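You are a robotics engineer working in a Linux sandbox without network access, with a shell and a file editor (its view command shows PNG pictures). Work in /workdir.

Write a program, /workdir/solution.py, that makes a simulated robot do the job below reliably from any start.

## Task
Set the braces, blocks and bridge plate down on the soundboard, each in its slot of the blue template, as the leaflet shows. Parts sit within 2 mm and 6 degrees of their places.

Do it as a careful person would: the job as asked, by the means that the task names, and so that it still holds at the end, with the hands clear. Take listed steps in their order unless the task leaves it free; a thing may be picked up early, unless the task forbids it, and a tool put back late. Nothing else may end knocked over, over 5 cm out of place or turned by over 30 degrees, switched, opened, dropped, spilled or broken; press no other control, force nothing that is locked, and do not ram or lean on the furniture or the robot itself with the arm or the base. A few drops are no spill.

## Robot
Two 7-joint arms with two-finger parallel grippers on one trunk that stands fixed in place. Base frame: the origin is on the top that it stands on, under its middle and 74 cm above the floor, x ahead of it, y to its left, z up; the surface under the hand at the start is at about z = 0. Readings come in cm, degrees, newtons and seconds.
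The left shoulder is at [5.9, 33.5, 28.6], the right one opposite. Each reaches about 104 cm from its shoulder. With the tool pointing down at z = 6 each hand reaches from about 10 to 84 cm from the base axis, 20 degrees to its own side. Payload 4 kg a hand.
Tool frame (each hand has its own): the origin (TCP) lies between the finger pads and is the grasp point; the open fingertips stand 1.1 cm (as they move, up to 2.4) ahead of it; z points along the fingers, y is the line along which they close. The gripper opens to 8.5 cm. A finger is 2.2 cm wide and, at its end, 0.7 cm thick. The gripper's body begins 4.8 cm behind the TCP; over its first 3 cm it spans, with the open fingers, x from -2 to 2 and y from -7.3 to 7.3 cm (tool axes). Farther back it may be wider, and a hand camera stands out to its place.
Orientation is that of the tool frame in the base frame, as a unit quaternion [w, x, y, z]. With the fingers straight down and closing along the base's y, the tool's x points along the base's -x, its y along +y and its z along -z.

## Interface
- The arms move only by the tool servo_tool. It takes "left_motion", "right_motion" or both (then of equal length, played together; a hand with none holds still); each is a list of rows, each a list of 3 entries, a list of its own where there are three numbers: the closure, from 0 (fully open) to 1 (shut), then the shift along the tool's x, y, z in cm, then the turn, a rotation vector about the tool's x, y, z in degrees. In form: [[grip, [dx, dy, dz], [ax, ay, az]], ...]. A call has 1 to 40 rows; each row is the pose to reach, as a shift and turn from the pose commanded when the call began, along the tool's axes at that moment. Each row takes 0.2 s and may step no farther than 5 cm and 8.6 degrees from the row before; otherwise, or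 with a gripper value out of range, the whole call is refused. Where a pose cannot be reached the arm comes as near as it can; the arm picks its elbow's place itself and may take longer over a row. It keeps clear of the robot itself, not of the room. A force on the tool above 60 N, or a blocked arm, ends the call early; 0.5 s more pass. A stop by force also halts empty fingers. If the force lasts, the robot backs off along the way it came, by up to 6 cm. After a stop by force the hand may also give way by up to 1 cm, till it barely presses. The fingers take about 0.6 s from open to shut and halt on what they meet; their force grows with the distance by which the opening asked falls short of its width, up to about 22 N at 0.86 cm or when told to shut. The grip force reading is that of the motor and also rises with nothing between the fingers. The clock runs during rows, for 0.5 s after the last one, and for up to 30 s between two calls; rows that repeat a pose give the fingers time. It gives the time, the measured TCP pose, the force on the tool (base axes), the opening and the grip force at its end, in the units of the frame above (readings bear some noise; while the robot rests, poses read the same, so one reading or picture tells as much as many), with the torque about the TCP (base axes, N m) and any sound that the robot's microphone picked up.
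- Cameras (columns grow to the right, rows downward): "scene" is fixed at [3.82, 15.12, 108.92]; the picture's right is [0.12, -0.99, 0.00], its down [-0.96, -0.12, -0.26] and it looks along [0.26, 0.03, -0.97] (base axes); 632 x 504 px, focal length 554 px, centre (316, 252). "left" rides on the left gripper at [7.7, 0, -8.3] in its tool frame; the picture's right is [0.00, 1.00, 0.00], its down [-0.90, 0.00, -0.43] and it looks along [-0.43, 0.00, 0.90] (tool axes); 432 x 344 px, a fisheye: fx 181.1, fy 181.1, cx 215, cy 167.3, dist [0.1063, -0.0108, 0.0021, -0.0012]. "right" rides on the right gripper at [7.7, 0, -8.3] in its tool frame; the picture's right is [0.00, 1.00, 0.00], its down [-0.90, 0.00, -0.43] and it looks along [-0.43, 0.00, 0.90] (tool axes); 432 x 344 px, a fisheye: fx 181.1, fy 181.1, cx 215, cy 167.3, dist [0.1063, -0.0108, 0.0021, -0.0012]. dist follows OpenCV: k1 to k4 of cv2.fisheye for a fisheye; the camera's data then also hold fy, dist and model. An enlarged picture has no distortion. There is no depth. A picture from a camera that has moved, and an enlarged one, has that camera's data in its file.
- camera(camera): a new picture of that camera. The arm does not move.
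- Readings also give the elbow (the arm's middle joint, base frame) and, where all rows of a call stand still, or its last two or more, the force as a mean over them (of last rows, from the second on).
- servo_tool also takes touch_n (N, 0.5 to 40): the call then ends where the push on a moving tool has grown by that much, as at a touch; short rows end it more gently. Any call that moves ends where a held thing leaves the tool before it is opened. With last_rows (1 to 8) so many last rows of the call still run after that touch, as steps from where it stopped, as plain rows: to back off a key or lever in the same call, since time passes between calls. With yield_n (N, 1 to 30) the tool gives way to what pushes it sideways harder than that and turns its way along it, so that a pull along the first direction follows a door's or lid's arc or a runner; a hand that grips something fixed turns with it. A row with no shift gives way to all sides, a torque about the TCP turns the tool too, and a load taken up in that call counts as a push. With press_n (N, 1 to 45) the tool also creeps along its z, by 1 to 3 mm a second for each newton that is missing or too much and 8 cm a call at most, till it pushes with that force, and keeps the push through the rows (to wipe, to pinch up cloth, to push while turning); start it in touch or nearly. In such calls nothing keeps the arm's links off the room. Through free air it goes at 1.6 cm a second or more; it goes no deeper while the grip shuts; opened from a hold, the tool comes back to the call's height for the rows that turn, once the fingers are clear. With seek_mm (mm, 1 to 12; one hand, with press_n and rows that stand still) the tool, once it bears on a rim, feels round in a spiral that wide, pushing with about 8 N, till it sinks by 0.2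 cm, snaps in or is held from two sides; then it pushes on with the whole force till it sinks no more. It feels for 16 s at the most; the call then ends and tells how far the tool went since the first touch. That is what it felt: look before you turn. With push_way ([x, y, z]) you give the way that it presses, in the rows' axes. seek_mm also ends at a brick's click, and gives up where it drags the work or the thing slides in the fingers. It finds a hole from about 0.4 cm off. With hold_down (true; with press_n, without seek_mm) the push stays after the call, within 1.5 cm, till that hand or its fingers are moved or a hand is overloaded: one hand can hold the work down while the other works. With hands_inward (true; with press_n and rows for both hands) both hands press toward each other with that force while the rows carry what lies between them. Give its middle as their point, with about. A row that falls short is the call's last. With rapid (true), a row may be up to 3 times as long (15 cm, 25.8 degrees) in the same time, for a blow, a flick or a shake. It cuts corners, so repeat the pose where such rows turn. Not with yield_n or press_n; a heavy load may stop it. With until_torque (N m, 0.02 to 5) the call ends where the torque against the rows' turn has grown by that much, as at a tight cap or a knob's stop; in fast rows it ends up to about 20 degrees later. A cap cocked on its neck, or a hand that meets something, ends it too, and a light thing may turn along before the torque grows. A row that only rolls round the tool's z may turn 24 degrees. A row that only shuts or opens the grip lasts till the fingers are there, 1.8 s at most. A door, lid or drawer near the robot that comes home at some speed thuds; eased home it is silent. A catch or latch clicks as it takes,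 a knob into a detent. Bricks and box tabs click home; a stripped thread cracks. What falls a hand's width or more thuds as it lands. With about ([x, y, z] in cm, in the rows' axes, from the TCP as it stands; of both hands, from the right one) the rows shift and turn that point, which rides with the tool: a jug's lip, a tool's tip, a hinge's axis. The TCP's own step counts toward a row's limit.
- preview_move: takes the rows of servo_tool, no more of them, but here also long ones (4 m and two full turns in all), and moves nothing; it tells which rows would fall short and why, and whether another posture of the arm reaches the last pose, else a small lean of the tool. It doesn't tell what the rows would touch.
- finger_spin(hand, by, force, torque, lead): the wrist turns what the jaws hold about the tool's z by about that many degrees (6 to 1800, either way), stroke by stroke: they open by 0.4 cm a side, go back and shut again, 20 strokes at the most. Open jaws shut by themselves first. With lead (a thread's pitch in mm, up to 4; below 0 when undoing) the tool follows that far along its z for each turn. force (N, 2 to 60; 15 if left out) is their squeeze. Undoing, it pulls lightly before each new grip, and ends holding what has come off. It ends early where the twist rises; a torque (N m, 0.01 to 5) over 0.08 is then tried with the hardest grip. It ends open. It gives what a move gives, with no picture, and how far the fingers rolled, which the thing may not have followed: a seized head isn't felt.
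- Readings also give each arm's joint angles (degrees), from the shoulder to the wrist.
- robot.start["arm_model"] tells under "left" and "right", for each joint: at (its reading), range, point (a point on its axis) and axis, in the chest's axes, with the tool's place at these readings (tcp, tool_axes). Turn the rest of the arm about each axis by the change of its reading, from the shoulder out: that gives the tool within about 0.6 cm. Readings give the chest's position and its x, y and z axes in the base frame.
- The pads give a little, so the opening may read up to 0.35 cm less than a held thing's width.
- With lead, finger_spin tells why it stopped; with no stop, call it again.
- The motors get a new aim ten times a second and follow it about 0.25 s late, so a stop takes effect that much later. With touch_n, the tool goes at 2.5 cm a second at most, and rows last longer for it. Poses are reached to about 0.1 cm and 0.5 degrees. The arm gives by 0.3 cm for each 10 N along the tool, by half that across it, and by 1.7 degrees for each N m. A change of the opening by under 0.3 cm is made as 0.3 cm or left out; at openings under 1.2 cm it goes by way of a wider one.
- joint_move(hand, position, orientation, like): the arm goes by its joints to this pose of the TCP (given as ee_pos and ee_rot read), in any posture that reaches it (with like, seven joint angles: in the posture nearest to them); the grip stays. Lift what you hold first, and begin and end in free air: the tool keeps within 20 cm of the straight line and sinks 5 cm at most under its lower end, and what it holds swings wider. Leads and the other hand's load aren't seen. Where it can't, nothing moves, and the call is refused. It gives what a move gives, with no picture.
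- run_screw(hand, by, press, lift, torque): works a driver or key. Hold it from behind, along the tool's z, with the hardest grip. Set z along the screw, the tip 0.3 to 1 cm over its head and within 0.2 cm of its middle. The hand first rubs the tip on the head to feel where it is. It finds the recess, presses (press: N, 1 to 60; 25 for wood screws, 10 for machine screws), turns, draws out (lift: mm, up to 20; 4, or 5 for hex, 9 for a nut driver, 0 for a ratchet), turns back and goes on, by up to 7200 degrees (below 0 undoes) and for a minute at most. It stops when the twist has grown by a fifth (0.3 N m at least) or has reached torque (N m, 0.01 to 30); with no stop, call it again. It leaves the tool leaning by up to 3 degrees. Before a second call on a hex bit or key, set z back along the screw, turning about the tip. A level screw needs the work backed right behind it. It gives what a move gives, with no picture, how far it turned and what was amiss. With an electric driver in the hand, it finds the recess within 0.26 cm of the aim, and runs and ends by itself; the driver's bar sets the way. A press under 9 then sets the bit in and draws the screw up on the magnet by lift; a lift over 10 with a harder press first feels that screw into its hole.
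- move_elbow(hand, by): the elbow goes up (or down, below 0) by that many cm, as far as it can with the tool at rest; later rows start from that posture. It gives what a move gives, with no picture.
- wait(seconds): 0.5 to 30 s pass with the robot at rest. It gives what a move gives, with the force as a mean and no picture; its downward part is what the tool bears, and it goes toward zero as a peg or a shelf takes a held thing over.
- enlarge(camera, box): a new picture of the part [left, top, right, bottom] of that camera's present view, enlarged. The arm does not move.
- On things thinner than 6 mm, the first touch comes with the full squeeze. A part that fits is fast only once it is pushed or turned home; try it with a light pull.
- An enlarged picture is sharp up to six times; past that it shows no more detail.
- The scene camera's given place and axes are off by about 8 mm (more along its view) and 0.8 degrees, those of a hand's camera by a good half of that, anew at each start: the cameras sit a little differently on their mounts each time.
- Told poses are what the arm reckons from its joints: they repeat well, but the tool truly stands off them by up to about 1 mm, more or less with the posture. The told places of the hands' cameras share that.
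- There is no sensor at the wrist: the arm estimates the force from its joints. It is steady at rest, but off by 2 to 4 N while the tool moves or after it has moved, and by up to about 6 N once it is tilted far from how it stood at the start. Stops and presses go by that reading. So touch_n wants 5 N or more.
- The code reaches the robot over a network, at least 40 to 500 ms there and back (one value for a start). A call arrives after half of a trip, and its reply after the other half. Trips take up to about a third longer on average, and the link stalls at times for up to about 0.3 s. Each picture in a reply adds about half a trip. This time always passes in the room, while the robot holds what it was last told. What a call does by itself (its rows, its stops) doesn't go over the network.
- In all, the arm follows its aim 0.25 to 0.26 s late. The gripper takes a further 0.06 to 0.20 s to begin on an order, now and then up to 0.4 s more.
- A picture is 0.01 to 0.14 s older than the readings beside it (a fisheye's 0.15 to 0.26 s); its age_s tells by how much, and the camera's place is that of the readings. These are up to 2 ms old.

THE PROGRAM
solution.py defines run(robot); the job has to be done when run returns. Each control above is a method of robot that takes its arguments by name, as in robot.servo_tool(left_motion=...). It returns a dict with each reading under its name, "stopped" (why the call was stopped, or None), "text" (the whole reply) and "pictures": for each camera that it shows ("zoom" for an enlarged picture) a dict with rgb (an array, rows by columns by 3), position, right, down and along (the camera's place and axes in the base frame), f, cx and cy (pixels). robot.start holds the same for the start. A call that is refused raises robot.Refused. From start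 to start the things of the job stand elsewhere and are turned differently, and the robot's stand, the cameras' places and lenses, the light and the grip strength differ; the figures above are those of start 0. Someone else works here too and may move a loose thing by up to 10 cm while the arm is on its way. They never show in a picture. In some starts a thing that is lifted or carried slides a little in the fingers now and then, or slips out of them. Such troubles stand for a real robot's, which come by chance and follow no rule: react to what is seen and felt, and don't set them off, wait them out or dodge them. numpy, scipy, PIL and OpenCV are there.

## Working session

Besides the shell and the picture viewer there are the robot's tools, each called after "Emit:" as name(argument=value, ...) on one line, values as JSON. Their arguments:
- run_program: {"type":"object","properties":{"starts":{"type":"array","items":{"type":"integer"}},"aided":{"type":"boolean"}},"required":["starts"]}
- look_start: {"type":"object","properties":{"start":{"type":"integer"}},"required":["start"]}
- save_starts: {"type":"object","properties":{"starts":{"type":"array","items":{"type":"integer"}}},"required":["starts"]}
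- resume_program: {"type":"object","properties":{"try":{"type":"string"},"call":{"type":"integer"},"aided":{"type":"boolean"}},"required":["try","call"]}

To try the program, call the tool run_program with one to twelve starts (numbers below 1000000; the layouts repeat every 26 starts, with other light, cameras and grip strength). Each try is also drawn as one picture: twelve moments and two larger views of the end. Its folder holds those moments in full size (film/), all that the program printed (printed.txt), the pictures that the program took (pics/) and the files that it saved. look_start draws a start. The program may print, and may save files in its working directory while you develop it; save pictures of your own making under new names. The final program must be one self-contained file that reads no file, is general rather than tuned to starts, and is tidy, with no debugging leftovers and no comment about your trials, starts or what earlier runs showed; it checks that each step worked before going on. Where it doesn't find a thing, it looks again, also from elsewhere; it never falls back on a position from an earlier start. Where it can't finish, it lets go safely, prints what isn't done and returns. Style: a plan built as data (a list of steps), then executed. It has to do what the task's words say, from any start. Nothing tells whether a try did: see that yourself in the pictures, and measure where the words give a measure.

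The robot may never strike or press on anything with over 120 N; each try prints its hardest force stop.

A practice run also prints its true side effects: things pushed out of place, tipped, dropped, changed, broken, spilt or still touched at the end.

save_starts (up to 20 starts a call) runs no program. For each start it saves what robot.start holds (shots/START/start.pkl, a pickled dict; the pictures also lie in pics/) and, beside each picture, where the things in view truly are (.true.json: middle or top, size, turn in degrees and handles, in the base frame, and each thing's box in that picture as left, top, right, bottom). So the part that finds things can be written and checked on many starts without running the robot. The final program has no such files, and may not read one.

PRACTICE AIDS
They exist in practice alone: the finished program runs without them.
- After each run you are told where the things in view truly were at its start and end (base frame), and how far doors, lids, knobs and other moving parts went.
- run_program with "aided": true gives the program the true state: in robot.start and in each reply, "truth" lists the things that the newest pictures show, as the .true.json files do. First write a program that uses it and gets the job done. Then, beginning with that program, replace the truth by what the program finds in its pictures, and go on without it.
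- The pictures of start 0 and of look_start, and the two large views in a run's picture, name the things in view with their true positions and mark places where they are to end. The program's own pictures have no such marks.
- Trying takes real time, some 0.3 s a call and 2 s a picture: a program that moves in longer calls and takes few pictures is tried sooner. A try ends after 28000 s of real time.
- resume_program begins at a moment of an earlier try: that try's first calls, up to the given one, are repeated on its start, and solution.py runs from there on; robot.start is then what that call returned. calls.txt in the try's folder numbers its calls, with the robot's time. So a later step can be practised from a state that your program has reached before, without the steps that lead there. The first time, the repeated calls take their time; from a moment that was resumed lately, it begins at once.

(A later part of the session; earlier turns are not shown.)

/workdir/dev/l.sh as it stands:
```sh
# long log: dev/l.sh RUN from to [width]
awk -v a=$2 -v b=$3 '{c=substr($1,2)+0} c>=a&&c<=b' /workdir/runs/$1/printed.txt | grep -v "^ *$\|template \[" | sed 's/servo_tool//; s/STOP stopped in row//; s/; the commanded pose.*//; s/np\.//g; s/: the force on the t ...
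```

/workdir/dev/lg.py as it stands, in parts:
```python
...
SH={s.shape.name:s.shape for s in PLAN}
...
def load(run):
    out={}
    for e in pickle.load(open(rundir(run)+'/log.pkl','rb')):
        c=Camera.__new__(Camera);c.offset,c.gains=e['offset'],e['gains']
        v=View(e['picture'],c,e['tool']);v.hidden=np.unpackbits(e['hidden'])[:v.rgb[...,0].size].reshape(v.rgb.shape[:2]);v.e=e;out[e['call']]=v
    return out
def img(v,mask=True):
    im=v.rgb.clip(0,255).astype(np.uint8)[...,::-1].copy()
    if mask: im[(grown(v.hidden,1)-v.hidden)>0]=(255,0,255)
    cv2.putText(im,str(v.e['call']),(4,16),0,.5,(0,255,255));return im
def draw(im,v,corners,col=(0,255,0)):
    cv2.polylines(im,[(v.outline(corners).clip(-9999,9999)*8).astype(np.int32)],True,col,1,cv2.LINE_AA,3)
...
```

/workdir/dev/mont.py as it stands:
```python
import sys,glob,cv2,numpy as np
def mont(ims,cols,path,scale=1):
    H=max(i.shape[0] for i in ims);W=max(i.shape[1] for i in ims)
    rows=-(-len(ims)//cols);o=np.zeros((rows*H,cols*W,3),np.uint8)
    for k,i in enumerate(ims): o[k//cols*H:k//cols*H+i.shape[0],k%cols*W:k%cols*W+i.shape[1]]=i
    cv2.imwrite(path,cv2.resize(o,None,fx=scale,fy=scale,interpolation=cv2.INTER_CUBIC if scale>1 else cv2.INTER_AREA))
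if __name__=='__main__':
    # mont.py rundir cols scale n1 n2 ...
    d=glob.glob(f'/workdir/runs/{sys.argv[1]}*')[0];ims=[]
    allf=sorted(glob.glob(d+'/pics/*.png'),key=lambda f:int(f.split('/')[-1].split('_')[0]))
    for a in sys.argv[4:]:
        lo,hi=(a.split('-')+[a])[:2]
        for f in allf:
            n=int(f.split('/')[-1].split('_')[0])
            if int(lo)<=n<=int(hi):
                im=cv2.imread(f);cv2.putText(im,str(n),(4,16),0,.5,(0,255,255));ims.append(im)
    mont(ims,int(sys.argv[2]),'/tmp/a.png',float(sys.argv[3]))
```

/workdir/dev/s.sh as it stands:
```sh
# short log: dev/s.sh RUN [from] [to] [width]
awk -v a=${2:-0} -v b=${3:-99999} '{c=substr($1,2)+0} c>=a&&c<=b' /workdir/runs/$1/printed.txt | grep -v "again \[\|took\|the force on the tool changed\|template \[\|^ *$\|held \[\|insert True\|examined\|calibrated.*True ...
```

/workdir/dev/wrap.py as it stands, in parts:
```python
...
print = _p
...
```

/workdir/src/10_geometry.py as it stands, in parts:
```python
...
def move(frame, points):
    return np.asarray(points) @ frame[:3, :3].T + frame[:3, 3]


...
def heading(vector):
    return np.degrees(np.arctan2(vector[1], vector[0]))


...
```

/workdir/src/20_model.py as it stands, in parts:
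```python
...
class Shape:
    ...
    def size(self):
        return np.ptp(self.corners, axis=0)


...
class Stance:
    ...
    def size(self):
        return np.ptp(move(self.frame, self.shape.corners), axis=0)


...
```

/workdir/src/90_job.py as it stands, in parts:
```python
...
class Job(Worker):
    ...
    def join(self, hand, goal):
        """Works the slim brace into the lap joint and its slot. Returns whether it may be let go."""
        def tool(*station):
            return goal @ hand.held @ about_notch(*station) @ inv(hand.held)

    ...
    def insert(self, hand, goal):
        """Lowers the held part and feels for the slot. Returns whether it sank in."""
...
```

```bash
cd /workdir; sh dev/s.sh 025_start2 | head -70
```

```text
[96 69s]    seated? [None]
[246 158s] set down short brace [14. 51.  0.] 60.0
[305 201s] set down short brace [14. 51.  0.] 0.0
[332 219s] REFUSED joint_move it found no way there; nothing moved left [-74.61  25.75 -21.71 126.5   80.24   8.86 -52.13] fr
[342 228s] REFUSED joint_move it found no way there; nothing moved left [  -5.22   43.78   30.    140.36  -29.82   60.15 -157
[343 229s] REFUSED joint_move it found no way there; nothing moved left [  -5.22   43.78   30.    140.36  -29.82   60.15 -157
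[360 238s]    seated? [None]
[360 238s]    seated? []
[393 259s]      SEEK: it sank and bears again, or is held from two sides; the comm
[401 263s]    seated? [True_, False_]
[407 269s]    seated? [False_, False_]
[410 271s] Trouble: the wide cross brace does not sit in its slot.
[414 273s]    overview ?++++++
[417 275s]    overview +?++++?
[443 291s] set down wide cross brace [ 8. 51.  0.] 30.0
[483 320s]      SEEK: it sank and bears again, or is held from two sides; the comm
[491 324s]    seated? [False_, False_]
[497 330s]    seated? [False_, False_]
[500 332s] Trouble: the wide cross brace does not sit in its slot.
[504 334s]    overview ?++++++
[507 336s]    overview +?++++?
[524 347s] set down wide cross brace [-13.  27.   0.] 120.0
[541 361s] Trouble: the wide cross brace is not where it was.
[585 391s]      SEEK: it sank and bears again, or is held from two sides; the com
[595 397s]    seated? [True_, False_]
[601 401s]    seated? [False_, False_]
[604 402s] Trouble: the wide cross brace does not sit in its slot.
[608 404s]    overview ?++++++
[611 406s]    overview +?++++?
[628 417s] set down wide cross brace [ 8. 51.  0.] 30.0
[675 448s]    seated? [True_, False_]
[681 451s]    seated? [False_, False_]
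[684 453s] Trouble: the wide cross brace does not sit in its slot.
[688 455s]    overview ?++++++
[691 457s]    overview +?++++?
[707 465s] set down wide cross brace [ 8. 51.  0.] 30.0
[757 495s]    seated? [True_, False_]
[763 500s]    seated? [False_, False_]
[766 501s] Trouble: the wide cross brace does not sit in its slot.
[770 506s]    overview ?++++++
[773 508s]    overview +?++++?
[793 519s] set down wide cross brace [-7. 21.  0.] 150.0
[827 542s] Trouble: the wide cross brace does not look as it did.
[837 548s]    discovered wide cross brace [-7.61 21.44  0.  ] 150.9 0.69
[880 584s]      SEEK: it sank and bears again, or is held from two sides; the com
[881 594s]      {'press_n': 6, 'seek_mm': 2} STOP None
[881 594s]    insert False [ 3.9 -3.7 -2.2] mm [-0.    1.49 -0.01] deg dz 2.2 [-0.2  0.1  7.2]
[881 594s] Trouble: the wide cross brace does not go into its slot.
[882 596s] set down wide cross brace [-7. 21.  0.] 150.0
[898 614s]    overview ?++++++
[901 616s]    overview +?++++?
[921 630s] REFUSED joint_move it found no way there; nothing moved right [ 103.19    7.16   -6.03   59.2     4.52   87.49 -14
[938 653s]      {'press_n': 6, 'seek_mm': 2} STOP None
[948 659s]    seated? [True_, False_]
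[954 663s]    seated? [False_, False_]
[957 665s] Trouble: the wide cross brace does not sit in its slot.
[961 667s]    overview ?++++++
[964 669s]    overview +?++++?
[965 671s] Not done: wide cross brace, slim cross brace, long tone bar, short tone bar, transverse bar, tail block, neck bloc
[965 671s] end
```

```bash
cd /workdir; sh dev/s.sh 025_start15 | head -70; echo; sh dev/s.sh 025_start7; echo; sh dev/s.sh 025_start3
```

```text
[541 376s]    seated? [None]
[558 386s]     joint_move {'hand': 'left'} STOP stopped (left hand): the held thing left the tool
[558 386s] Trouble: the short brace slipped out of the fingers.
[572 396s] Trouble: the short brace does not look as it did.
[636 443s]    discovered short brace FALLEN1 [19.15 -4.38  0.  ] -68.1 0.86
[767 518s] REFUSED joint_move it found no way there; nothing moved left [-116.5   -56.05  -59.09   43.31   34.22  108.16 -113
[791 541s] REFUSED joint_move it found no way there; nothing moved left [-110.22   -7.64   24.9   135.75   26.91   83.06 -119
[792 542s] REFUSED joint_move it found no way there; nothing moved left [-110.22   -7.64   24.9   135.75   26.91   83.06 -119
[803 552s]    held None
[808 555s]    held None
[818 563s]      SEEK: it sank and bears again, or is held from two sides; the comm
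[819 572s]      {'press_n': 6, 'seek_mm': 2} STOP None
[842 584s] set down short brace [17.  0.  0.] 180.0
[855 594s]    discovered short brace FALLEN1 [16.96 -1.06  0.  ] 0.4 0.95
[855 594s] Trouble: the short brace is not where it was.
[871 603s] set down short brace [17.  0.  0.] 180.0
[883 614s]    discovered short brace FALLEN1 [17.1  -1.03  0.  ] 0.6 0.95
[883 614s] Trouble: the short brace is not where it was.
[902 624s] set down short brace [17.  0.  0.] 180.0
[915 634s]    discovered short brace FALLEN1 [17.04 -0.68  0.  ] -2.0 0.92
[915 634s] Trouble: the short brace is not where it was.
[931 644s] set down short brace [17.  0.  0.] 180.0
[944 655s]    discovered short brace FALLEN1 [17.07 -1.08  0.  ] -8.2 0.95
[944 655s] Trouble: the short brace is not where it was.
[959 663s] set down long tone bar [ 11. -15.   0.] 0.0
[965 672s] Trouble: there is no way to take the short brace.
[965 672s] Trouble: there is no way to take the short brace.
[965 673s] Trouble: there is no way to take the short brace.
[965 673s] Trouble: there is no way to take the short brace.
[965 674s] Trouble: there is no way to take the short brace.
[967 676s] Not done: short brace, wide cross brace, slim cross brace, long tone bar, short tone bar, transverse bar, tail blo
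[967 676s] end

[72 51s]    seated? [None]
[301 163s]      SEEK: it sank and bears again, or is held from two sides; the comm
[368 197s] set down long tone bar [41. 15.  0.] 0.0
[419 226s] set down short tone bar [32. 21.  0.] 30.0
[523 289s]      {'press_n': 6, 'seek_mm': 2} STOP None
[524 297s]      {'press_n': 6, 'seek_mm': 2} STOP None
[524 297s]    insert False [ 2.2  1.  -4.7] mm [ 0.34  0.69 -1.19] deg dz 4.7 [-1.1  2.6  6.5]
[524 297s] Trouble: the tail block does not go into its slot.
[525 298s] set down tail block [35. 12.  0.] 0.0
[535 307s]    overview ?+++++++++++
[538 308s]    overview ?+?+++++++++
[541 309s]    template None
[541 309s]    seated? [None]
[544 311s]    seated? [None]
[608 343s]    overview ??-+++-+++++++
[611 345s]    overview +?++++++++++++
[621 350s] All parts sit in their slots.
[621 350s] end

[96 63s]    seated? [None]
[101 65s] Trouble: there is no room for the fingers at the short brace.
[274 155s] set down short brace [47. 12.  0.] 30.0
[462 257s]      {'press_n': 6, 'seek_mm': 2} STOP None
[531 297s]      {'press_n': 6, 'seek_mm': 2} STOP None
[532 306s]      {'press_n': 6, 'seek_mm': 2} STOP None
[532 306s]    insert False [ 0.1  0.6 -2.2] mm [0.05 0.29 0.42] deg dz 2.2 [ 7.3 -0.1  6. ]
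[532 306s] Trouble: the tail block does not go into its slot.
[533 307s] set down tail block [35. 12.  0.] 0.0
[544 316s]    overview ?+++++++++++
[547 318s]    overview +?++++++++++
[614 348s]    overview ?+++++++++++??
[617 351s]    overview +?++++++++++++
[618 351s] All parts sit in their slots.
[618 351s] end
```

```bash
cd /workdir; sh dev/l.sh 025_start2 362 412 150; cat dev/lg.py
```

```text
[364 241s]    again [ 1.  -1.3  0. ] mm [0.   0.   0.14] deg
[364 241s] notch ['wide cross brace [24.67 62.09  0.  ] 0.1']
[366 242s] take wide cross brace [24.67 62.09  0.  ] 0.1 left cost 2.2 lean [-22.   0.] x 0.3 open 1.9
[368 243s]    again [ 0.5 -0.1  0. ] mm [0.   0.   0.23] deg
[372 245s]    again [ 0.1 -0.3  0. ] mm [ 0.    0.   -0.08] deg
[379 249s]    took w=0.88
[385 254s]    held [ 0.3 -0.  -0. ] mm [0.   0.   0.08] deg
[391 257s]      {'touch_n': 5}  3 (left hand)
[392 258s]      {'touch_n': 7}  7 (left hand)
[393 259s]      {'press_n': 6, 'seek_mm': 2}  1 (left hand): it sank and bears again, or is held from two sides; the comm
[393 259s]    insert True [-3.2  0.8  0.7] mm [ 0.05  0.33 -0.12] deg dz -1.8 [-1.4 -0.1  1. ]
[401 263s]    seated? [True_, False_]
[407 269s]    seated? [False_, False_]
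[410 271s]    examined [19.06 25.48] 6 [23.8]
[410 271s] Trouble: the wide cross brace does not sit in its slot.
import pickle,sys,glob
sys.path.insert(0,'/workdir');sys.path.insert(0,'/workdir/dev')
exec(''.join(open(f).read() for f in sorted(glob.glob('/workdir/src/[0-9]*.py'))))
from mont import mont
np.set_printoptions(precision=2,suppress=True,linewidth=220)
SH={s.shape.name:s.shape for s in PLAN}
def rundir(run):
    return sorted(glob.glob(f'/workdir/runs/{run}*'))[0]
def load(run):
    out={}
    for e in pickle.load(open(rundir(run)+'/log.pkl','rb')):
        c=Camera.__new__(Camera);c.offset,c.gains=e['offset'],e['gains']
        v=View(e['picture'],c,e['tool']);v.hidden=np.unpackbits(e['hidden'])[:v.rgb[...,0].size].reshape(v.rgb.shape[:2]);v.e=e;out[e['call']]=v
    return out
def img(v,mask=True):
    im=v.rgb.clip(0,255).astype(np.uint8)[...,::-1].copy()
    if mask: im[(grown(v.hidden,1)-v.hidden)>0]=(255,0,255)
    cv2.putText(im,str(v.e['call']),(4,16),0,.5,(0,255,255));return im
def draw(im,v,corners,col=(0,255,0)):
    cv2.polylines(im,[(v.outline(corners).clip(-9999,9999)*8).astype(np.int32)],True,col,1,cv2.LINE_AA,3)
def dots(im,px,col=(0,0,255)):
    for p in px: cv2.circle(im,tuple((p*8).astype(int).tolist()),8,col,-1,cv2.LINE_AA,3)
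if __name__=='__main__' and sys.argv[0].endswith('lg.py'):
    V=load(sys.argv[1]);ims=[]
    for a in sys.argv[4:]:
        lo,hi=(a.split('-')+[a])[:2]
        for k,v in V.items():
            if int(lo)<=k<=int(hi):
                im=img(v);ims.append(im)
                if v.e['load']: draw(im,v,move(v.tool@v.e['held'],SH[v.e['load']].corners))
                for n,f,*_ in v.e["loose"]:
                    if local(v.eye,f[:3,3])[2]>5: draw(im,v,move(f,SH[n].corners),(255,255,0))
    mont(ims,int(sys.argv[2]),'/tmp/a.png',float(sys.argv[3]))
```

View /workdir/runs/025_start2/film.png

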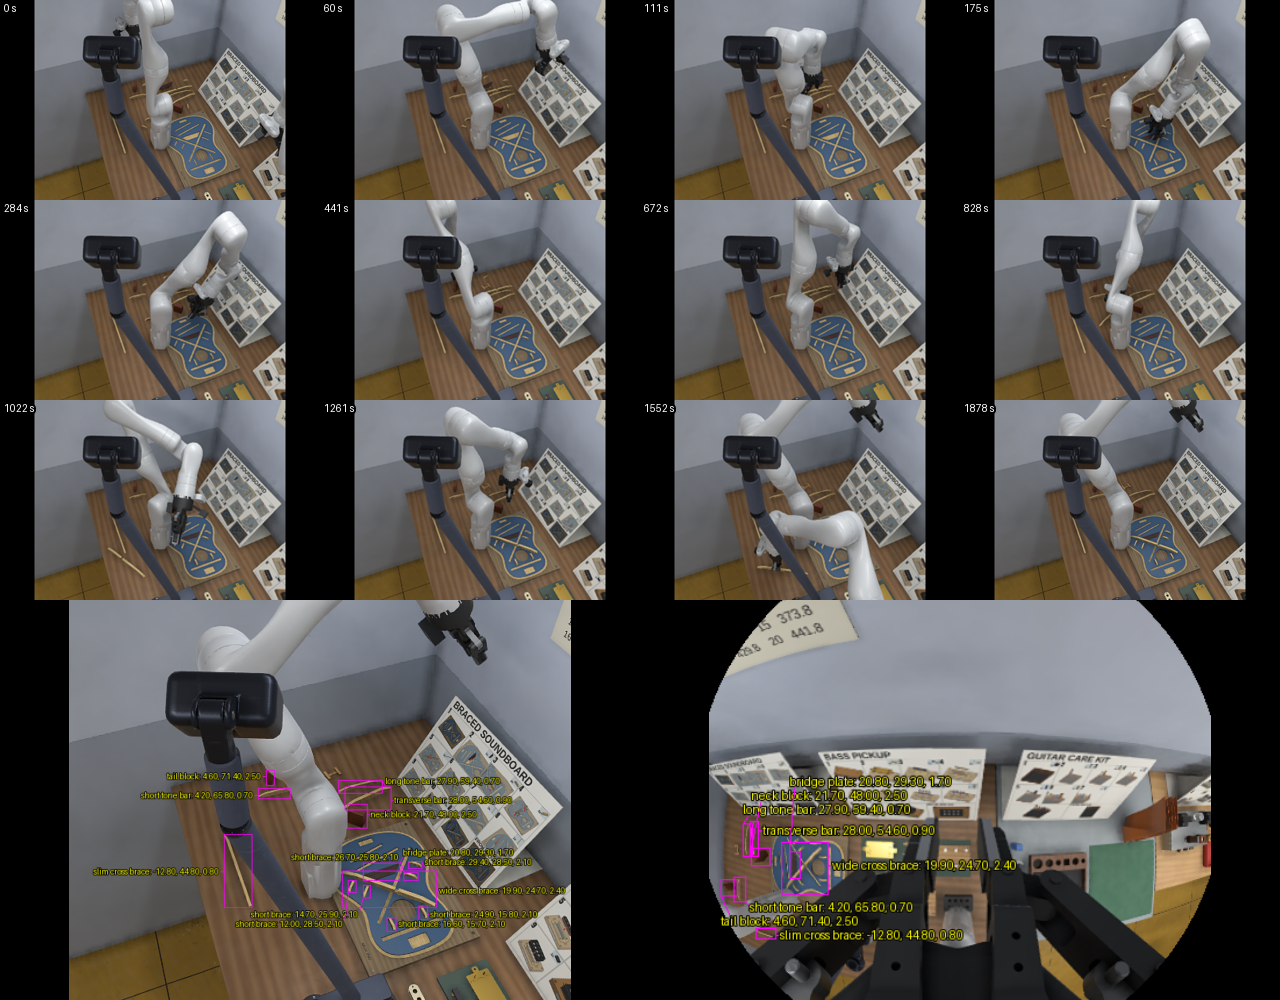

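```bash
cd /workdir; python3 dev/lg.py 025_start2 3 1.0 385-410; python3 - <<'E'
import sys; sys.path.insert(0,'dev')
from lg import *
V=load('025_start2')
for k,v in V.items():
    t=v.e['truth']
    if k>=385 and t:
        for o in t if isinstance(t,list) else t.get('things',[]):
            if 'wide' in str(o.get('name')): print(k,{a:b for a,b in o.items() if a not in('box',)})
E
```

```text
385 {'name': 'wide cross brace', 'centre': [22.3, 24.5, 4.6], 'size': [23.8, 0.9, 1.5], 'yaw': -45.0, 'tilt': 0, 'foot_top_z': [3.8, 5.4]}
399 {'name': 'wide cross brace', 'centre': [19.9, 24.6, 2.4], 'size': [23.8, 0.9, 1.5], 'yaw': -45.0, 'tilt': 1, 'foot_top_z': [1.5, 3.4]}
401 {'name': 'wide cross brace', 'centre': [19.9, 24.6, 2.4], 'size': [23.8, 0.9, 1.5], 'yaw': -45.0, 'tilt': 1, 'foot_top_z': [1.5, 3.4]}
405 {'name': 'wide cross brace', 'centre': [19.9, 24.6, 2.4], 'size': [23.8, 0.9, 1.5], 'yaw': -45.0, 'tilt': 1, 'foot_top_z': [1.5, 3.4]}
407 {'name': 'wide cross brace', 'centre': [19.9, 24.6, 2.4], 'size': [23.8, 0.9, 1.5], 'yaw': -45.0, 'tilt': 1, 'foot_top_z': [1.5, 3.4]}
410 {'name': 'wide cross brace', 'centre': [19.9, 24.6, 2.4], 'size': [23.8, 0.9, 1.5], 'yaw': -45.0, 'tilt': 1, 'foot_top_z': [1.5, 3.4]}
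414 {'name': 'wide cross brace', 'centre': [19.9, 24.6, 2.4], 'size': [23.8, 0.9, 1.5], 'yaw': -45.0, 'tilt': 1, 'foot_top_z': [1.5, 3.4]}
417 {'name': 'wide cross brace', 'centre': [19.9, 24.6, 2.4], 'size': [23.8, 0.9, 1.5], 'yaw': -45.0, 'tilt': 1, 'foot_top_z': [1.5, 3.4]}
424 {'name': 'wide cross brace', 'centre': [19.9, 24.6, 2.4], 'size': [23.8, 0.9, 1.5], 'yaw': -45.0, 'tilt': 1, 'foot_top_z': [1.5, 3.4]}
432 {'name': 'wide cross brace', 'centre': [19.9, 24.6, 2.4], 'size': [23.8, 0.9, 1.5], 'yaw': -45.0, 'tilt': 1, 'foot_top_z': [1.5, 3.4]}
436 {'name': 'wide cross brace', 'centre': [19.9, 24.6, 2.4], 'size': [23.8, 0.9, 1.5], 'yaw': -45.0, 'tilt': 1, 'foot_top_z': [1.5, 3.4]}
453 {'name': 'wide cross brace', 'centre': [9.0, 51.6, 0.8], 'size': [23.8, 0.9, 1.5], 'yaw': 30.0, 'tilt': 0, 'foot_top_z': [0.0, 1.5]}
457 {'name': 'wide cross brace', 'centre': [9.0, 51.6, 0.8], 'size': [23.8, 0.9, 1.5], 'yaw': 30.0, 'tilt': 0, 'foot_top_z': [0.0, 1.5]}
461 {'name': 'wide cross brace', 'centre': [9.0, 51.6, 0.8], 'size': [23.8, 0.9, 1.5], 'yaw': 30.0, 'tilt': 0, 'foot_top_z': [0.0, 1.5]}
475 {'name': 'wide cross brace', 'centre': [21.6, 26.0, 4.6], 'size': [23.8, 0.9, 1.5], 'yaw': -45.0, 'tilt': 1, 'foot_top_z': [3.8, 5.3]}
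489 {'name': 'wide cross brace', 'centre': [20.2, 24.5, 2.6], 'size': [23.8, 0.9, 1.5], 'yaw': -40.0, 'tilt': 0, 'foot_top_z': [1.9, 3.4]}
491 {'name': 'wide cross brace', 'centre': [20.2, 24.5, 2.6], 'size': [23.8, 0.9, 1.5], 'yaw': -40.0, 'tilt': 0, 'foot_top_z': [1.9, 3.4]}
495 {'name': 'wide cross brace', 'centre': [20.2, 24.5, 2.6], 'size': [23.8, 0.9, 1.5], 'yaw': -40.0, 'tilt': 0, 'foot_top_z': [1.9, 3.4]}
497 {'name': 'wide cross brace', 'centre': [20.2, 24.5, 2.6], 'size': [23.8, 0.9, 1.5], 'yaw': -40.0, 'tilt': 0, 'foot_top_z': [1.9, 3.4]}
500 {'name': 'wide cross brace', 'centre': [20.2, 24.5, 2.6], 'size': [23.8, 0.9, 1.5], 'yaw': -40.0, 'tilt': 0, 'foot_top_z': [1.9, 3.4]}
504 {'name': 'wide cross brace', 'centre': [20.2, 24.5, 2.6], 'size': [23.8, 0.9, 1.5], 'yaw': -40.0, 'tilt': 0, 'foot_top_z': [1.9, 3.4]}
507 {'name': 'wide cross brace', 'centre': [20.2, 24.5, 2.6], 'size': [23.8, 0.9, 1.5], 'yaw': -40.0, 'tilt': 0, 'foot_top_z': [1.9, 3.4]}
513 {'name': 'wide cross brace', 'centre': [20.2, 24.5, 2.6], 'size': [23.8, 0.9, 1.5], 'yaw': -40.0, 'tilt': 0, 'foot_top_z': [1.9, 3.4]}
517 {'name': 'wide cross brace', 'centre': [20.2, 24.5, 2.6], 'size': [23.8, 0.9, 1.5], 'yaw': -40.0, 'tilt': 0, 'foot_top_z': [1.9, 3.4]}
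541 {'name': 'wide cross brace', 'centre': [-13.7, 28.3, 0.8], 'size': [23.8, 0.9, 1.5], 'yaw': 120.0, 'tilt': 0, 'foot_top_z': [0.0, 1.5]}
544 {'name': 'wide cross brace', 'centre': [-13.7, 28.3, 0.8], 'size': [23.8, 0.9, 1.5], 'yaw': 120.0, 'tilt': 0, 'foot_top_z': [0.0, 1.5]}
556 {'name': 'wide cross brace', 'centre': [-13.7, 28.3, 0.8], 'size': [23.8, 0.9, 1.5], 'yaw': 120.0, 'tilt': 0, 'foot_top_z': [0.0, 1.5]}
560 {'name': 'wide cross brace', 'centre': [-13.7, 28.3, 0.8], 'size': [23.8, 0.9, 1.5], 'yaw': 120.0, 'tilt': 0, 'foot_top_z': [0.0, 1.5]}
577 {'name': 'wide cross brace', 'centre': [19.0, 29.7, 4.6], 'size': [23.8, 0.9, 1.5], 'yaw': -45.0, 'tilt': 0, 'foot_top_z': [3.8, 5.4]}
593 {'name': 'wide cross brace', 'centre': [19.9, 24.5, 2.4], 'size': [23.8, 0.9, 1.5], 'yaw': -45.0, 'tilt': 1, 'foot_top_z': [1.5, 3.4]}
595 {'name': 'wide cross brace', 'centre': [19.9, 24.5, 2.4], 'size': [23.8, 0.9, 1.5], 'yaw': -45.0, 'tilt': 1, 'foot_top_z': [1.5, 3.4]}
599 {'name': 'wide cross brace', 'centre': [19.9, 24.5, 2.4], 'size': [23.8, 0.9, 1.5], 'yaw': -45.0, 'tilt': 1, 'foot_top_z': [1.5, 3.4]}
601 {'name': 'wide cross brace', 'centre': [19.9, 24.5, 2.4], 'size': [23.8, 0.9, 1.5], 'yaw': -45.0, 'tilt': 1, 'foot_top_z': [1.5, 3.4]}
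604 {'name': 'wide cross brace', 'centre': [19.9, 24.5, 2.4], 'size': [23.8, 0.9, 1.5], 'yaw': -45.0, 'tilt': 1, 'foot_top_z': [1.5, 3.4]}
608 {'name': 'wide cross brace', 'centre': [19.9, 24.5, 2.4], 'size': [23.8, 0.9, 1.5], 'yaw': -45.0, 'tilt': 1, 'foot_top_z': [1.5, 3.4]}
611 {'name': 'wide cross brace', 'centre': [19.9, 24.5, 2.4], 'size': [23.8, 0.9, 1.5], 'yaw': -45.0, 'tilt': 1, 'foot_top_z': [1.5, 3.4]}
617 {'name': 'wide cross brace', 'centre': [19.9, 24.5, 2.4], 'size': [23.8, 0.9, 1.5], 'yaw': -45.0, 'tilt': 1, 'foot_top_z': [1.5, 3.4]}
621 {'name': 'wide cross brace', 'centre': [19.9, 24.5, 2.4], 'size': [23.8, 0.9, 1.5], 'yaw': -45.0, 'tilt': 1, 'foot_top_z': [1.5, 3.4]}
638 {'name': 'wide cross brace', 'centre': [9.1, 51.7, 0.8], 'size': [23.8, 0.9, 1.5], 'yaw': 30.0, 'tilt': 0, 'foot_top_z': [0.0, 1.5]}
642 {'name': 'wide cross brace', 'centre': [9.1, 51.7, 0.8], 'size': [23.8, 0.9, 1.5], 'yaw': 30.0, 'tilt': 0, 'foot_top_z': [0.0, 1.5]}
646 {'name': 'wide cross brace', 'centre': [9.1, 51.7, 0.8], 'size': [23.8, 0.9, 1.5], 'yaw': 30.0, 'tilt': 0, 'foot_top_z': [0.0, 1.5]}
661 {'name': 'wide cross brace', 'centre': [22.2, 24.4, 4.6], 'size': [23.8, 0.9, 1.5], 'yaw': -45.0, 'tilt': 0, 'foot_top_z': [3.8, 5.4]}
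673 {'name': 'wide cross brace', 'centre': [19.8, 24.7, 2.4], 'size': [23.8, 0.9, 1.5], 'yaw': -45.0, 'tilt': 1, 'foot_top_z': [1.5, 3.4]}
675 {'name': 'wide cross brace', 'centre': [19.8, 24.7, 2.4], 'size': [23.8, 0.9, 1.5], 'yaw': -45.0, 'tilt': 1, 'foot_top_z': [1.5, 3.4]}
679 {'name': 'wide cross brace', 'centre': [19.8, 24.7, 2.4], 'size': [23.8, 0.9, 1.5], 'yaw': -45.0, 'tilt': 1, 'foot_top_z': [1.5, 3.4]}
681 {'name': 'wide cross brace', 'centre': [19.8, 24.7, 2.4], 'size': [23.8, 0.9, 1.5], 'yaw': -45.0, 'tilt': 1, 'foot_top_z': [1.5, 3.4]}
684 {'name': 'wide cross brace', 'centre': [19.8, 24.7, 2.4], 'size': [23.8, 0.9, 1.5], 'yaw': -45.0, 'tilt': 1, 'foot_top_z': [1.5, 3.4]}
688 {'name': 'wide cross brace', 'centre': [19.8, 24.7, 2.4], 'size': [23.8, 0.9, 1.5], 'yaw': -45.0, 'tilt': 1, 'foot_top_z': [1.5, 3.4]}
691 {'name': 'wide cross brace', 'centre': [19.8, 24.7, 2.4], 'size': [23.8, 0.9, 1.5], 'yaw': -45.0, 'tilt': 1, 'foot_top_z': [1.5, 3.4]}
695 {'name': 'wide cross brace', 'centre': [19.8, 24.7, 2.4], 'size': [23.8, 0.9, 1.5], 'yaw': -45.0, 'tilt': 1, 'foot_top_z': [1.5, 3.4]}
699 {'name': 'wide cross brace', 'centre': [19.8, 24.7, 2.4], 'size': [23.8, 0.9, 1.5], 'yaw': -45.0, 'tilt': 1, 'foot_top_z': [1.5, 3.4]}
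718 {'name': 'wide cross brace', 'centre': [9.0, 51.5, 0.8], 'size': [23.8, 0.9, 1.5], 'yaw': 30.0, 'tilt': 0, 'foot_top_z': [0.0, 1.5]}
723 {'name': 'wide cross brace', 'centre': [9.0, 51.5, 0.8], 'size': [23.8, 0.9, 1.5], 'yaw': 30.0, 'tilt': 0, 'foot_top_z': [0.0, 1.5]}
727 {'name': 'wide cross brace', 'centre': [9.0, 51.5, 0.8], 'size': [23.8, 0.9, 1.5], 'yaw': 30.0, 'tilt': 0, 'foot_top_z': [0.0, 1.5]}
742 {'name': 'wide cross brace', 'centre': [21.6, 25.9, 4.6], 'size': [23.8, 0.9, 1.5], 'yaw': -45.0, 'tilt': 0, 'foot_top_z': [3.8, 5.3]}
755 {'name': 'wide cross brace', 'centre': [19.6, 25.0, 2.6], 'size': [23.8, 0.9, 1.5], 'yaw': -45.0, 'tilt': 0, 'foot_top_z': [1.9, 3.4]}
757 {'name': 'wide cross brace', 'centre': [19.6, 25.0, 2.6], 'size': [23.8, 0.9, 1.5], 'yaw': -45.0, 'tilt': 0, 'foot_top_z': [1.9, 3.4]}
761 {'name': 'wide cross brace', 'centre': [19.6, 25.0, 2.6], 'size': [23.8, 0.9, 1.5], 'yaw': -45.0, 'tilt': 0, 'foot_top_z': [1.9, 3.4]}
763 {'name': 'wide cross brace', 'centre': [19.6, 25.0, 2.6], 'size': [23.8, 0.9, 1.5], 'yaw': -45.0, 'tilt': 0, 'foot_top_z': [1.9, 3.4]}
766 {'name': 'wide cross brace', 'centre': [19.6, 25.0, 2.6], 'size': [23.8, 0.9, 1.5], 'yaw': -45.0, 'tilt': 0, 'foot_top_z': [1.9, 3.4]}
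770 {'name': 'wide cross brace', 'centre': [19.6, 25.0, 2.6], 'size': [23.8, 0.9, 1.5], 'yaw': -45.0, 'tilt': 0, 'foot_top_z': [1.9, 3.4]}
773 {'name': 'wide cross brace', 'centre': [19.6, 25.0, 2.6], 'size': [23.8, 0.9, 1.5], 'yaw': -45.0, 'tilt': 0, 'foot_top_z': [1.9, 3.4]}
779 {'name': 'wide cross brace', 'centre': [19.6, 25.0, 2.6], 'size': [23.8, 0.9, 1.5], 'yaw': -45.0, 'tilt': 0, 'foot_top_z': [1.9, 3.4]}
783 {'name': 'wide cross brace', 'centre': [19.6, 25.0, 2.6], 'size': [23.8, 0.9, 1.5], 'yaw': -45.0, 'tilt': 0, 'foot_top_z': [1.9, 3.4]}
812 {'name': 'wide cross brace', 'centre': [-7.8, 21.4, 0.8], 'size': [23.8, 0.9, 1.5], 'yaw': 150.0, 'tilt': 0, 'foot_top_z': [0.0, 1.5]}
823 {'name': 'wide cross brace', 'centre': [-7.8, 21.4, 0.8], 'size': [23.8, 0.9, 1.5], 'yaw': 150.0, 'tilt': 0, 'foot_top_z': [0.0, 1.5]}
827 {'name': 'wide cross brace', 'centre': [-7.8, 21.4, 0.8], 'size': [23.8, 0.9, 1.5], 'yaw': 150.0, 'tilt': 0, 'foot_top_z': [0.0, 1.5]}
837 {'name': 'wide cross brace', 'centre': [-7.8, 21.4, 0.8], 'size': [23.8, 0.9, 1.5], 'yaw': 150.0, 'tilt': 0, 'foot_top_z': [0.0, 1.5]}
841 {'name': 'wide cross brace', 'centre': [-7.8, 21.4, 0.8], 'size': [23.8, 0.9, 1.5], 'yaw': 150.0, 'tilt': 0, 'foot_top_z': [0.0, 1.5]}
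852 {'name': 'wide cross brace', 'centre': [-7.8, 21.4, 0.8], 'size': [23.8, 0.9, 1.5], 'yaw': 150.0, 'tilt': 0, 'foot_top_z': [0.0, 1.5]}
856 {'name': 'wide cross brace', 'centre': [-7.8, 21.4, 0.8], 'size': [23.8, 0.9, 1.5], 'yaw': 150.0, 'tilt': 0, 'foot_top_z': [0.0, 1.5]}
872 {'name': 'wide cross brace', 'centre': [19.0, 29.6, 4.6], 'size': [23.8, 0.9, 1.5], 'yaw': -45.0, 'tilt': 0, 'foot_top_z': [3.8, 5.4]}
898 {'name': 'wide cross brace', 'centre': [-7.2, 21.2, 0.8], 'size': [23.8, 0.9, 1.5], 'yaw': 150.0, 'tilt': 0, 'foot_top_z': [0.0, 1.5]}
901 {'name': 'wide cross brace', 'centre': [-7.2, 21.2, 0.8], 'size': [23.8, 0.9, 1.5], 'yaw': 150.0, 'tilt': 0, 'foot_top_z': [0.0, 1.5]}
909 {'name': 'wide cross brace', 'centre': [-7.2, 21.2, 0.8], 'size': [23.8, 0.9, 1.5], 'yaw': 150.0, 'tilt': 0, 'foot_top_z': [0.0, 1.5]}
913 {'name': 'wide cross brace', 'centre': [-7.2, 21.2, 0.8], 'size': [23.8, 0.9, 1.5], 'yaw': 150.0, 'tilt': 0, 'foot_top_z': [0.0, 1.5]}
930 {'name': 'wide cross brace', 'centre': [22.3, 24.4, 4.6], 'size': [23.8, 0.9, 1.5], 'yaw': -45.0, 'tilt': 0, 'foot_top_z': [3.8, 5.3]}
946 {'name': 'wide cross brace', 'centre': [19.9, 24.7, 2.4], 'size': [23.8, 0.9, 1.5], 'yaw': -45.0, 'tilt': 1, 'foot_top_z': [1.5, 3.4]}
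948 {'name': 'wide cross brace', 'centre': [19.9, 24.7, 2.4], 'size': [23.8, 0.9, 1.5], 'yaw': -45.0, 'tilt': 1, 'foot_top_z': [1.5, 3.4]}
952 {'name': 'wide cross brace', 'centre': [19.9, 24.7, 2.4], 'size': [23.8, 0.9, 1.5], 'yaw': -45.0, 'tilt': 1, 'foot_top_z': [1.5, 3.4]}
954 {'name': 'wide cross brace', 'centre': [19.9, 24.7, 2.4], 'size': [23.8, 0.9, 1.5], 'yaw': -45.0, 'tilt': 1, 'foot_top_z': [1.5, 3.4]}
957 {'name': 'wide cross brace', 'centre': [19.9, 24.7, 2.4], 'size': [23.8, 0.9, 1.5], 'yaw': -45.0, 'tilt': 1, 'foot_top_z': [1.5, 3.4]}
961 {'name': 'wide cross brace', 'centre': [19.9, 24.7, 2.4], 'size': [23.8, 0.9, 1.5], 'yaw': -45.0, 'tilt': 1, 'foot_top_z': [1.5, 3.4]}
964 {'name': 'wide cross brace', 'centre': [19.9, 24.7, 2.4], 'size': [23.8, 0.9, 1.5], 'yaw': -45.0, 'tilt': 1, 'foot_top_z': [1.5, 3.4]}
```

View /tmp/a.png

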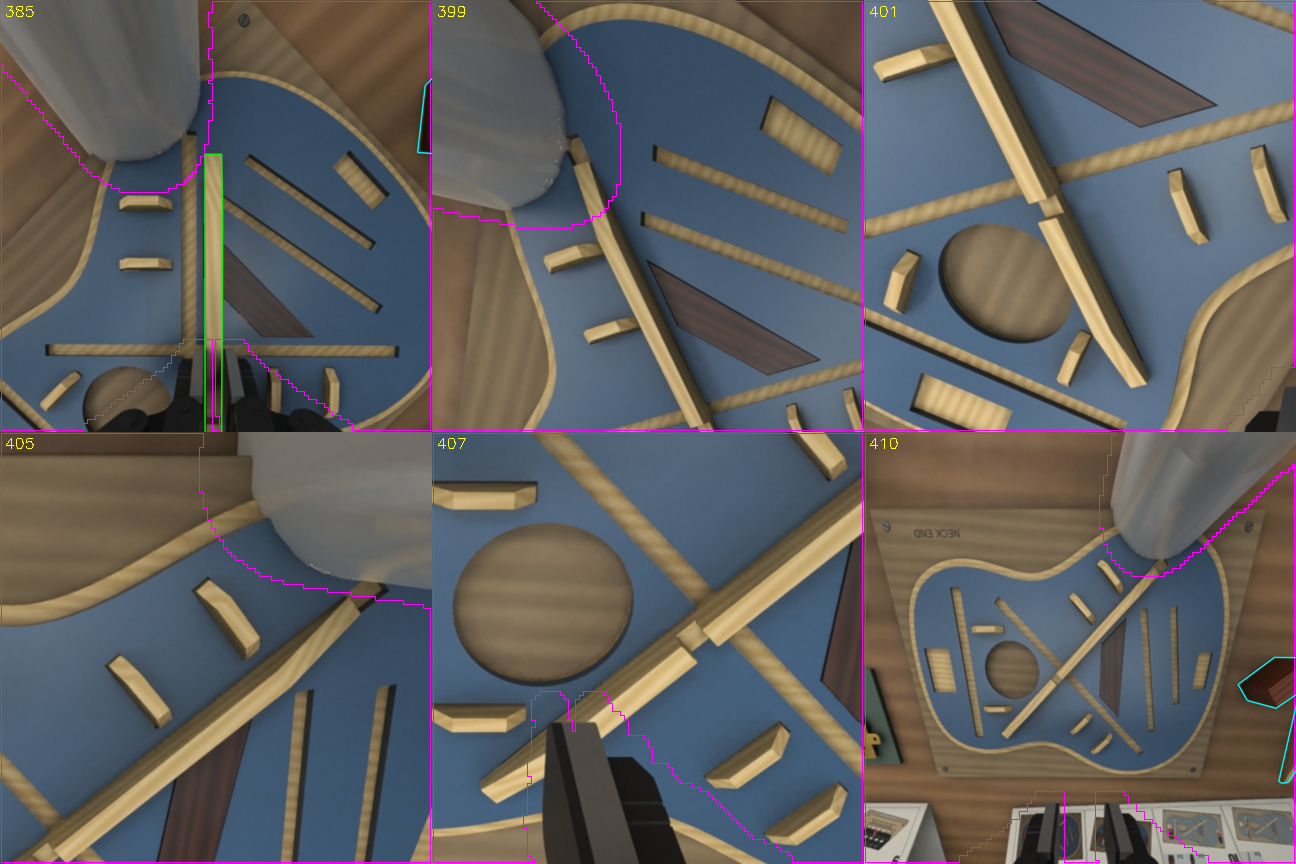

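```bash
cd /workdir; sh dev/l.sh 025_start7 503 575 140; echo; sh dev/l.sh 025_start3 512 575 140;  python3 - <<'E'
import sys; sys.path.insert(0,'dev')
from lg import *
ims=[]
for run,lo,hi in (('025_start7',515,565),('025_start3',522,575)):
  V=load(run)
  for k,v in V.items():
    if lo<=k<=hi and v.e['load']:
        im=img(v);draw(im,v,move(v.tool@v.e['held'],SH[v.e['load']].corners));ims.append(im)
        for o in v.e['truth']:
            if 'tail' in o['name']: print(run,k,o['centre'],o['yaw'],o['tilt'],o['foot_top_z'],(v.tool@v.e['held'])[:3,3], heading((v.tool@v.e['held'])[:2,0]))
mont(ims,2,'/tmp/a.png',1.0)
E
```

```text
[504 271s]    again [-0.4  0.   0. ] mm [0.   0.   0.27] deg
[511 273s]    took w=1.40
[515 277s]    held [-1.8  0.3  0. ] mm [-0.    0.   -0.09] deg
[521 279s]      {'touch_n': 5}  3 (left hand)
[522 280s]      {'touch_n': 7}  5 (left hand)
[523 289s]      {'press_n': 6, 'seek_mm': 2} STOP None
[524 297s]      {'press_n': 6, 'seek_mm': 2} STOP None
[524 297s]    insert False [ 2.2  1.  -4.7] mm [ 0.34  0.69 -1.19] deg dz 4.7 [-1.1  2.6  6.5]
[524 297s] Trouble: the tail block does not go into its slot.
[525 298s] set down tail block [35. 12.  0.] 0.0
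[529 304s]      {'touch_n': 5}  8 (left hand)
[535 307s]    overview ?+++++++++++
[538 308s]    overview ?+?+++++++++
[541 309s]    template None
[541 309s]    seated? [None]
[544 311s]    seated? [None]
[544 311s] STEP 12 tail block 2
[547 312s] take tail block [35. 12.  0.] 0.0 left cost 0.0 lean [0. 0.] x -0.0 open 2.8
[549 313s]    again [ 2.4 -0.3  0. ] mm [ 0.    0.   -0.74] deg
[553 315s]    again [-0.2  0.2  0. ] mm [0.   0.   0.87] deg
[560 318s]    took w=1.40
[564 320s]    held [0.1 0.  0. ] mm [-0.   -0.   -0.08] deg
[570 322s]      {'touch_n': 5}  5 (left hand)
[570 322s]    insert True [ 0.2 -0.1  0. ] mm [ 0.23 -0.   -0.  ] deg dz -0.0 [-0.3 -0.6  2.1]
[575 324s]    seated? [True_]
[575 324s] STEP 13 neck block 1

[515 283s]    again [ 0.  -0.2  0. ] mm [0.   0.   0.11] deg
[522 285s]    took w=1.40
[526 287s]    held [-1.5  0.4  0. ] mm [ 0.   -0.   -0.18] deg
[529 289s]      {'touch_n': 5}  4 (right hand)
[531 297s]      {'press_n': 6, 'seek_mm': 2} STOP None
[532 306s]      {'press_n': 6, 'seek_mm': 2} STOP None
[532 306s]    insert False [ 0.1  0.6 -2.2] mm [0.05 0.29 0.42] deg dz 2.2 [ 7.3 -0.1  6. ]
[532 306s] Trouble: the tail block does not go into its slot.
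[533 307s] set down tail block [35. 12.  0.] 0.0
[538 314s]      {'touch_n': 5}  8 (right hand)
[544 316s]    overview ?+++++++++++
[547 318s]    overview +?++++++++++
[547 318s] STEP 12 tail block 2
[549 319s] take tail block [35. 12.  0.] 0.0 right cost 0.0 lean [-0.  0.] x 0.0 open 2.8
[551 320s]    again [-0.3 -0.6  0. ] mm [0.   0.   0.72] deg
[555 322s]    again [0.5 0.4 0. ] mm [ 0.    0.   -0.25] deg
[565 325s]    took w=1.40
[569 327s]    held [-0.3 -0.1  0. ] mm [ 0.    0.   -0.06] deg
[574 329s]      {'touch_n': 5}  5 (right hand)
[575 330s]    insert True [ 0.2 -0.3 -0.5] mm [-0.    0.   -0.07] deg dz 0.5 [ 1.4  0.6 -0.3]
025_start7 515 [32.7, 2.7, 5.9] 90.0 0 [3.4, 8.4] [32.68  2.64  3.88] 179.65611176577625
025_start7 564 [35.7, 2.6, 6.4] -90.0 0 [3.9, 8.9] [35.69  2.59  3.87] 0.11447692961329096
025_start3 526 [32.8, 2.7, 6.2] 90.0 1 [3.6, 8.7] [32.76  2.59  3.88] -179.771952489872
025_start3 569 [32.7, 2.7, 6.4] -90.0 0 [3.9, 8.9] [32.7   2.6   3.88] 0.11459152082900824
```

View /tmp/a.png

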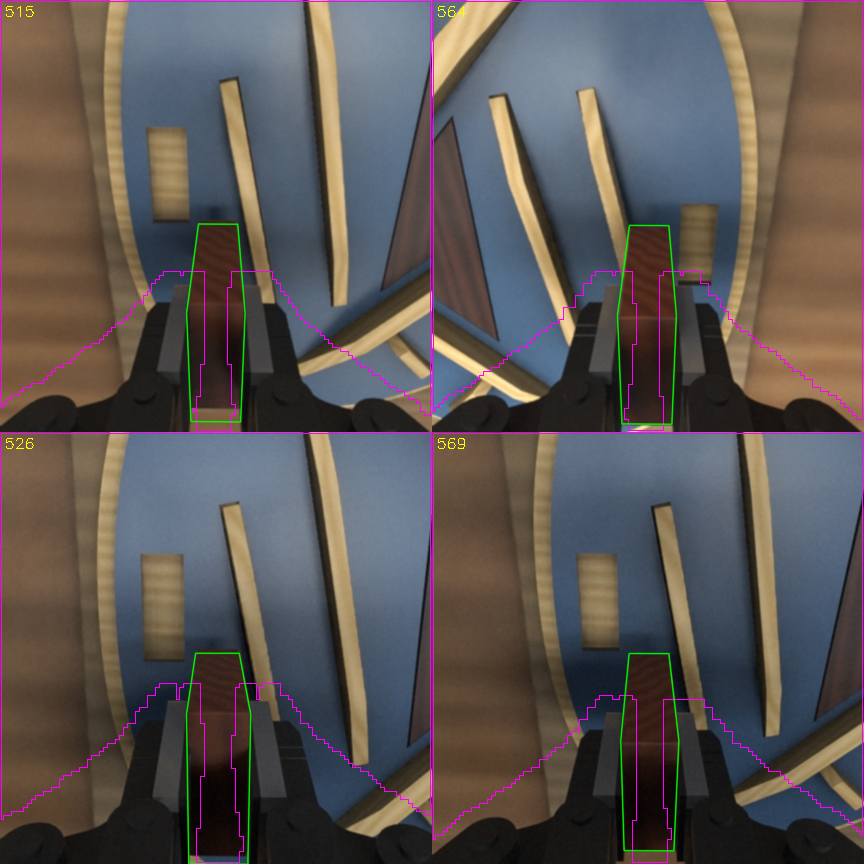

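```bash
cd /workdir; sh dev/l.sh 025_start7 494 504 140; sh dev/l.sh 025_start3 505 514 140; cat dev/ins.py; python3 - <<'E'
import sys,glob; sys.path.insert(0,'dev')
from lg import *
for run in ('025_start7','025_start3','025_start15','025_start2'):
  V=load(run);row=[]
  for k,v in V.items():
    if v.e['load']:
        f=v.tool@v.e['held'];sh=SH[v.e['load']]
        c=move(f,(0,0,sh.size[2]/2))
        o=min((o for o in v.e['truth'] if o['name']==v.e['load']),key=lambda o:np.linalg.norm(o['centre']-c),default=None)
        if o: row.append('%d:%s %.1f/%d'%(k,v.e['load'][:5],o['centre'][2]-c[2],o['tilt']))
  print(run,' | '.join(row))
E
```

```text
[494 266s]    seated? [True_, True_]
[494 266s] STEP 12 tail block 2
[498 268s] take tail block [31.08 32.    0.  ] 144.4 left cost 0.0 lean [0. 0.] x -0.0 open 2.8
[500 269s]    again [0.2 1.1 0. ] mm [0.   0.   0.05] deg
[504 271s]    again [-0.4  0.   0. ] mm [0.   0.   0.27] deg
[506 278s]    seated? [True_, True_]
[506 278s] STEP 12 tail block 2
[509 280s] take tail block [ 5.28 20.75  0.  ] -166.9 right cost 1.2 lean [-12.   0.] x 0.1 open 2.8
[511 281s]    again [-0.   2.1  0. ] mm [0.   0.   1.84] deg
import re,sys,glob
for d in sys.argv[1:]:
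  for f in sorted(glob.glob(f'/workdir/runs/{d}*/printed.txt')):
    out=[];cur=''
    for l in open(f):
        if m:=re.search(r'take (\w+) (\w+).*lean \[ *(\S+)',l): out.append(cur);cur=f'{m[1][:2]}{m[2][:1]}/{float(m[3]):.0f}'
        if m:=re.search(r'held \[ *(\S+) +(\S+) +(\S+) *\] mm \[ *(\S+) +(\S+) +(\S+?) *\]',l): cur+=f' x{float(m[1]):.1f}'+(f't{float(m[5]):.0f}' if abs(float(m[5]))>.5 else '')
        if m:=re.search(r"touch_n': 5.*row (\d+)",l): cur+=f' r{m[1]}'
        if 'seek_mm' in l: cur+='S'
        if m:=re.search(r'dz (\S+)',l): cur+=f' z{m[1]}'
    print(f.split('/')[-2],' | '.join(o[:46] for o in out+[cur] if ' ' in o))
025_start7 58:bridg 0.0/0 | 92:short 0.0/1 | 127:short 0.0/1 | 159:short 0.0/2 | 191:short -0.0/2 | 225:short -0.0/0 | 258:short 0.0/0 | 296:wide  -0.1/0 | 330:slim  -0.0/0 | 393:long  0.1/1 | 445:short 0.1/0 | 479:trans -0.1/0 | 515:tail  -0.5/0 | 564:tail  0.0/0 | 595:neck  -0.0/0
025_start3 83:bridg 0.0/0 | 121:short -0.0/2 | 152:short 0.0/2 | 186:short 0.0/0 | 217:short 0.1/1 | 248:short 0.0/1 | 302:short -0.0/1 | 336:wide  0.0/0 | 375:slim  -0.2/0 | 423:long  0.1/1 | 456:short -0.2/3 | 491:trans 0.0/0 | 526:tail  -0.2/1 | 569:tail  0.0/0 | 600:neck  0.0/0
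025_start15 530:bridg -0.0/0 | 659:short -0.0/0 | 690:short 0.0/0 | 720:short 0.0/1 | 755:short -0.1/1 | 803:short -0.2/4 | 808:short -0.2/4 | 813:short -0.3/4
025_start2 80:bridg -0.0/0 | 119:short -0.0/0 | 155:short 0.0/1 | 189:short 0.0/0 | 218:short 0.0/0 | 276:short -0.0/1 | 347:short -0.1/1 | 385:wide  0.0/0 | 475:wide  0.0/1 | 577:wide  -0.0/0 | 661:wide  0.0/0 | 742:wide  0.0/0 | 872:wide  0.0/0 | 930:wide  0.0/0
```

```bash
cd /workdir; sh dev/l.sh 025_start15 766 872 140; python3 dev/lg.py 025_start15 4 0.75 775-866
```

```text
[767 518s] REFUSED joint_move it found no way there; nothing moved left [-116.5   -56.05  -59.09   43.31   34.22  108.16 -113.24] from [ -68
[776 522s] take short brace [ 4.41 25.25  0.  ] -167.4 left cost 5.2 lean [-52.   0.] x 1.5 open 2.0
[778 523s]    again [1.3 0.8 0. ] mm [0.   0.   1.11] deg
[782 524s]    again [-0.4 -0.2  0. ] mm [ 0.    0.   -0.04] deg
[789 527s]    took w=0.59
[791 541s] REFUSED joint_move it found no way there; nothing moved left [-110.22   -7.64   24.9   135.75   26.91   83.06 -119.48] from [-115
[792 542s] REFUSED joint_move it found no way there; nothing moved left [-110.22   -7.64   24.9   135.75   26.91   83.06 -119.48] from [-108
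[803 552s]    held None
[808 555s]    held None
[813 558s]    held [ 2.2  0.  -0. ] mm [ 0.   -0.   -0.01] deg
[816 559s]      {'touch_n': 5}  5 (left hand)
[818 563s]      {'press_n': 6, 'seek_mm': 2}  1 (left hand): it sank and bears again, or is held from two sides; the comm
[819 572s]      {'press_n': 6, 'seek_mm': 2} STOP None
[819 572s]    insert True [-0.3 -0.6 -1. ] mm [ 0.94  0.21 -2.33] deg dz 0.4 [ 3.4 -3.5  5.9]
[824 575s]    seated? [True_]
[824 575s] STEP 6 short brace 7
[826 577s] take short brace FALLEN1 [19.15 -4.38  0.  ] -68.1 left cost 7.2 lean [ 0. 42.] x -0.0 open 4.8
[828 578s]    again [ 0.4 -1.3  0. ] mm [0.   0.   2.09] deg
[832 580s]    again [0.5 0.2 0. ] mm [ 0.    0.   -0.13] deg
[842 584s]    took w=3.39
[842 584s] set down short brace [17.  0.  0.] 180.0
[847 590s]      {'touch_n': 5}  10 (left hand)
[853 593s] take short brace [17.  0.  0.] 180.0 left cost 0.0 lean [0. 0.] x -0.0 open 2.0
[855 594s]    discovered short brace FALLEN1 [16.96 -1.06  0.  ] 0.4 0.95
[855 594s]    near [17.    0.    0.65]
[855 594s] Trouble: the short brace is not where it was.
[855 594s] STEP 6 short brace 7
[858 597s] take short brace FALLEN1 [16.96 -1.06  0.  ] 0.4 left cost 7.2 lean [ 0. 42.] x -0.0 open 4.8
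[860 598s]    again [ 0.9 -0.7  0. ] mm [0.   0.   0.11] deg
[864 599s]    again [0.1 0.1 0. ] mm [0.  0.  0.2] deg
[871 603s]    took w=3.39
[871 603s] set down short brace [17.  0.  0.] 180.0
```

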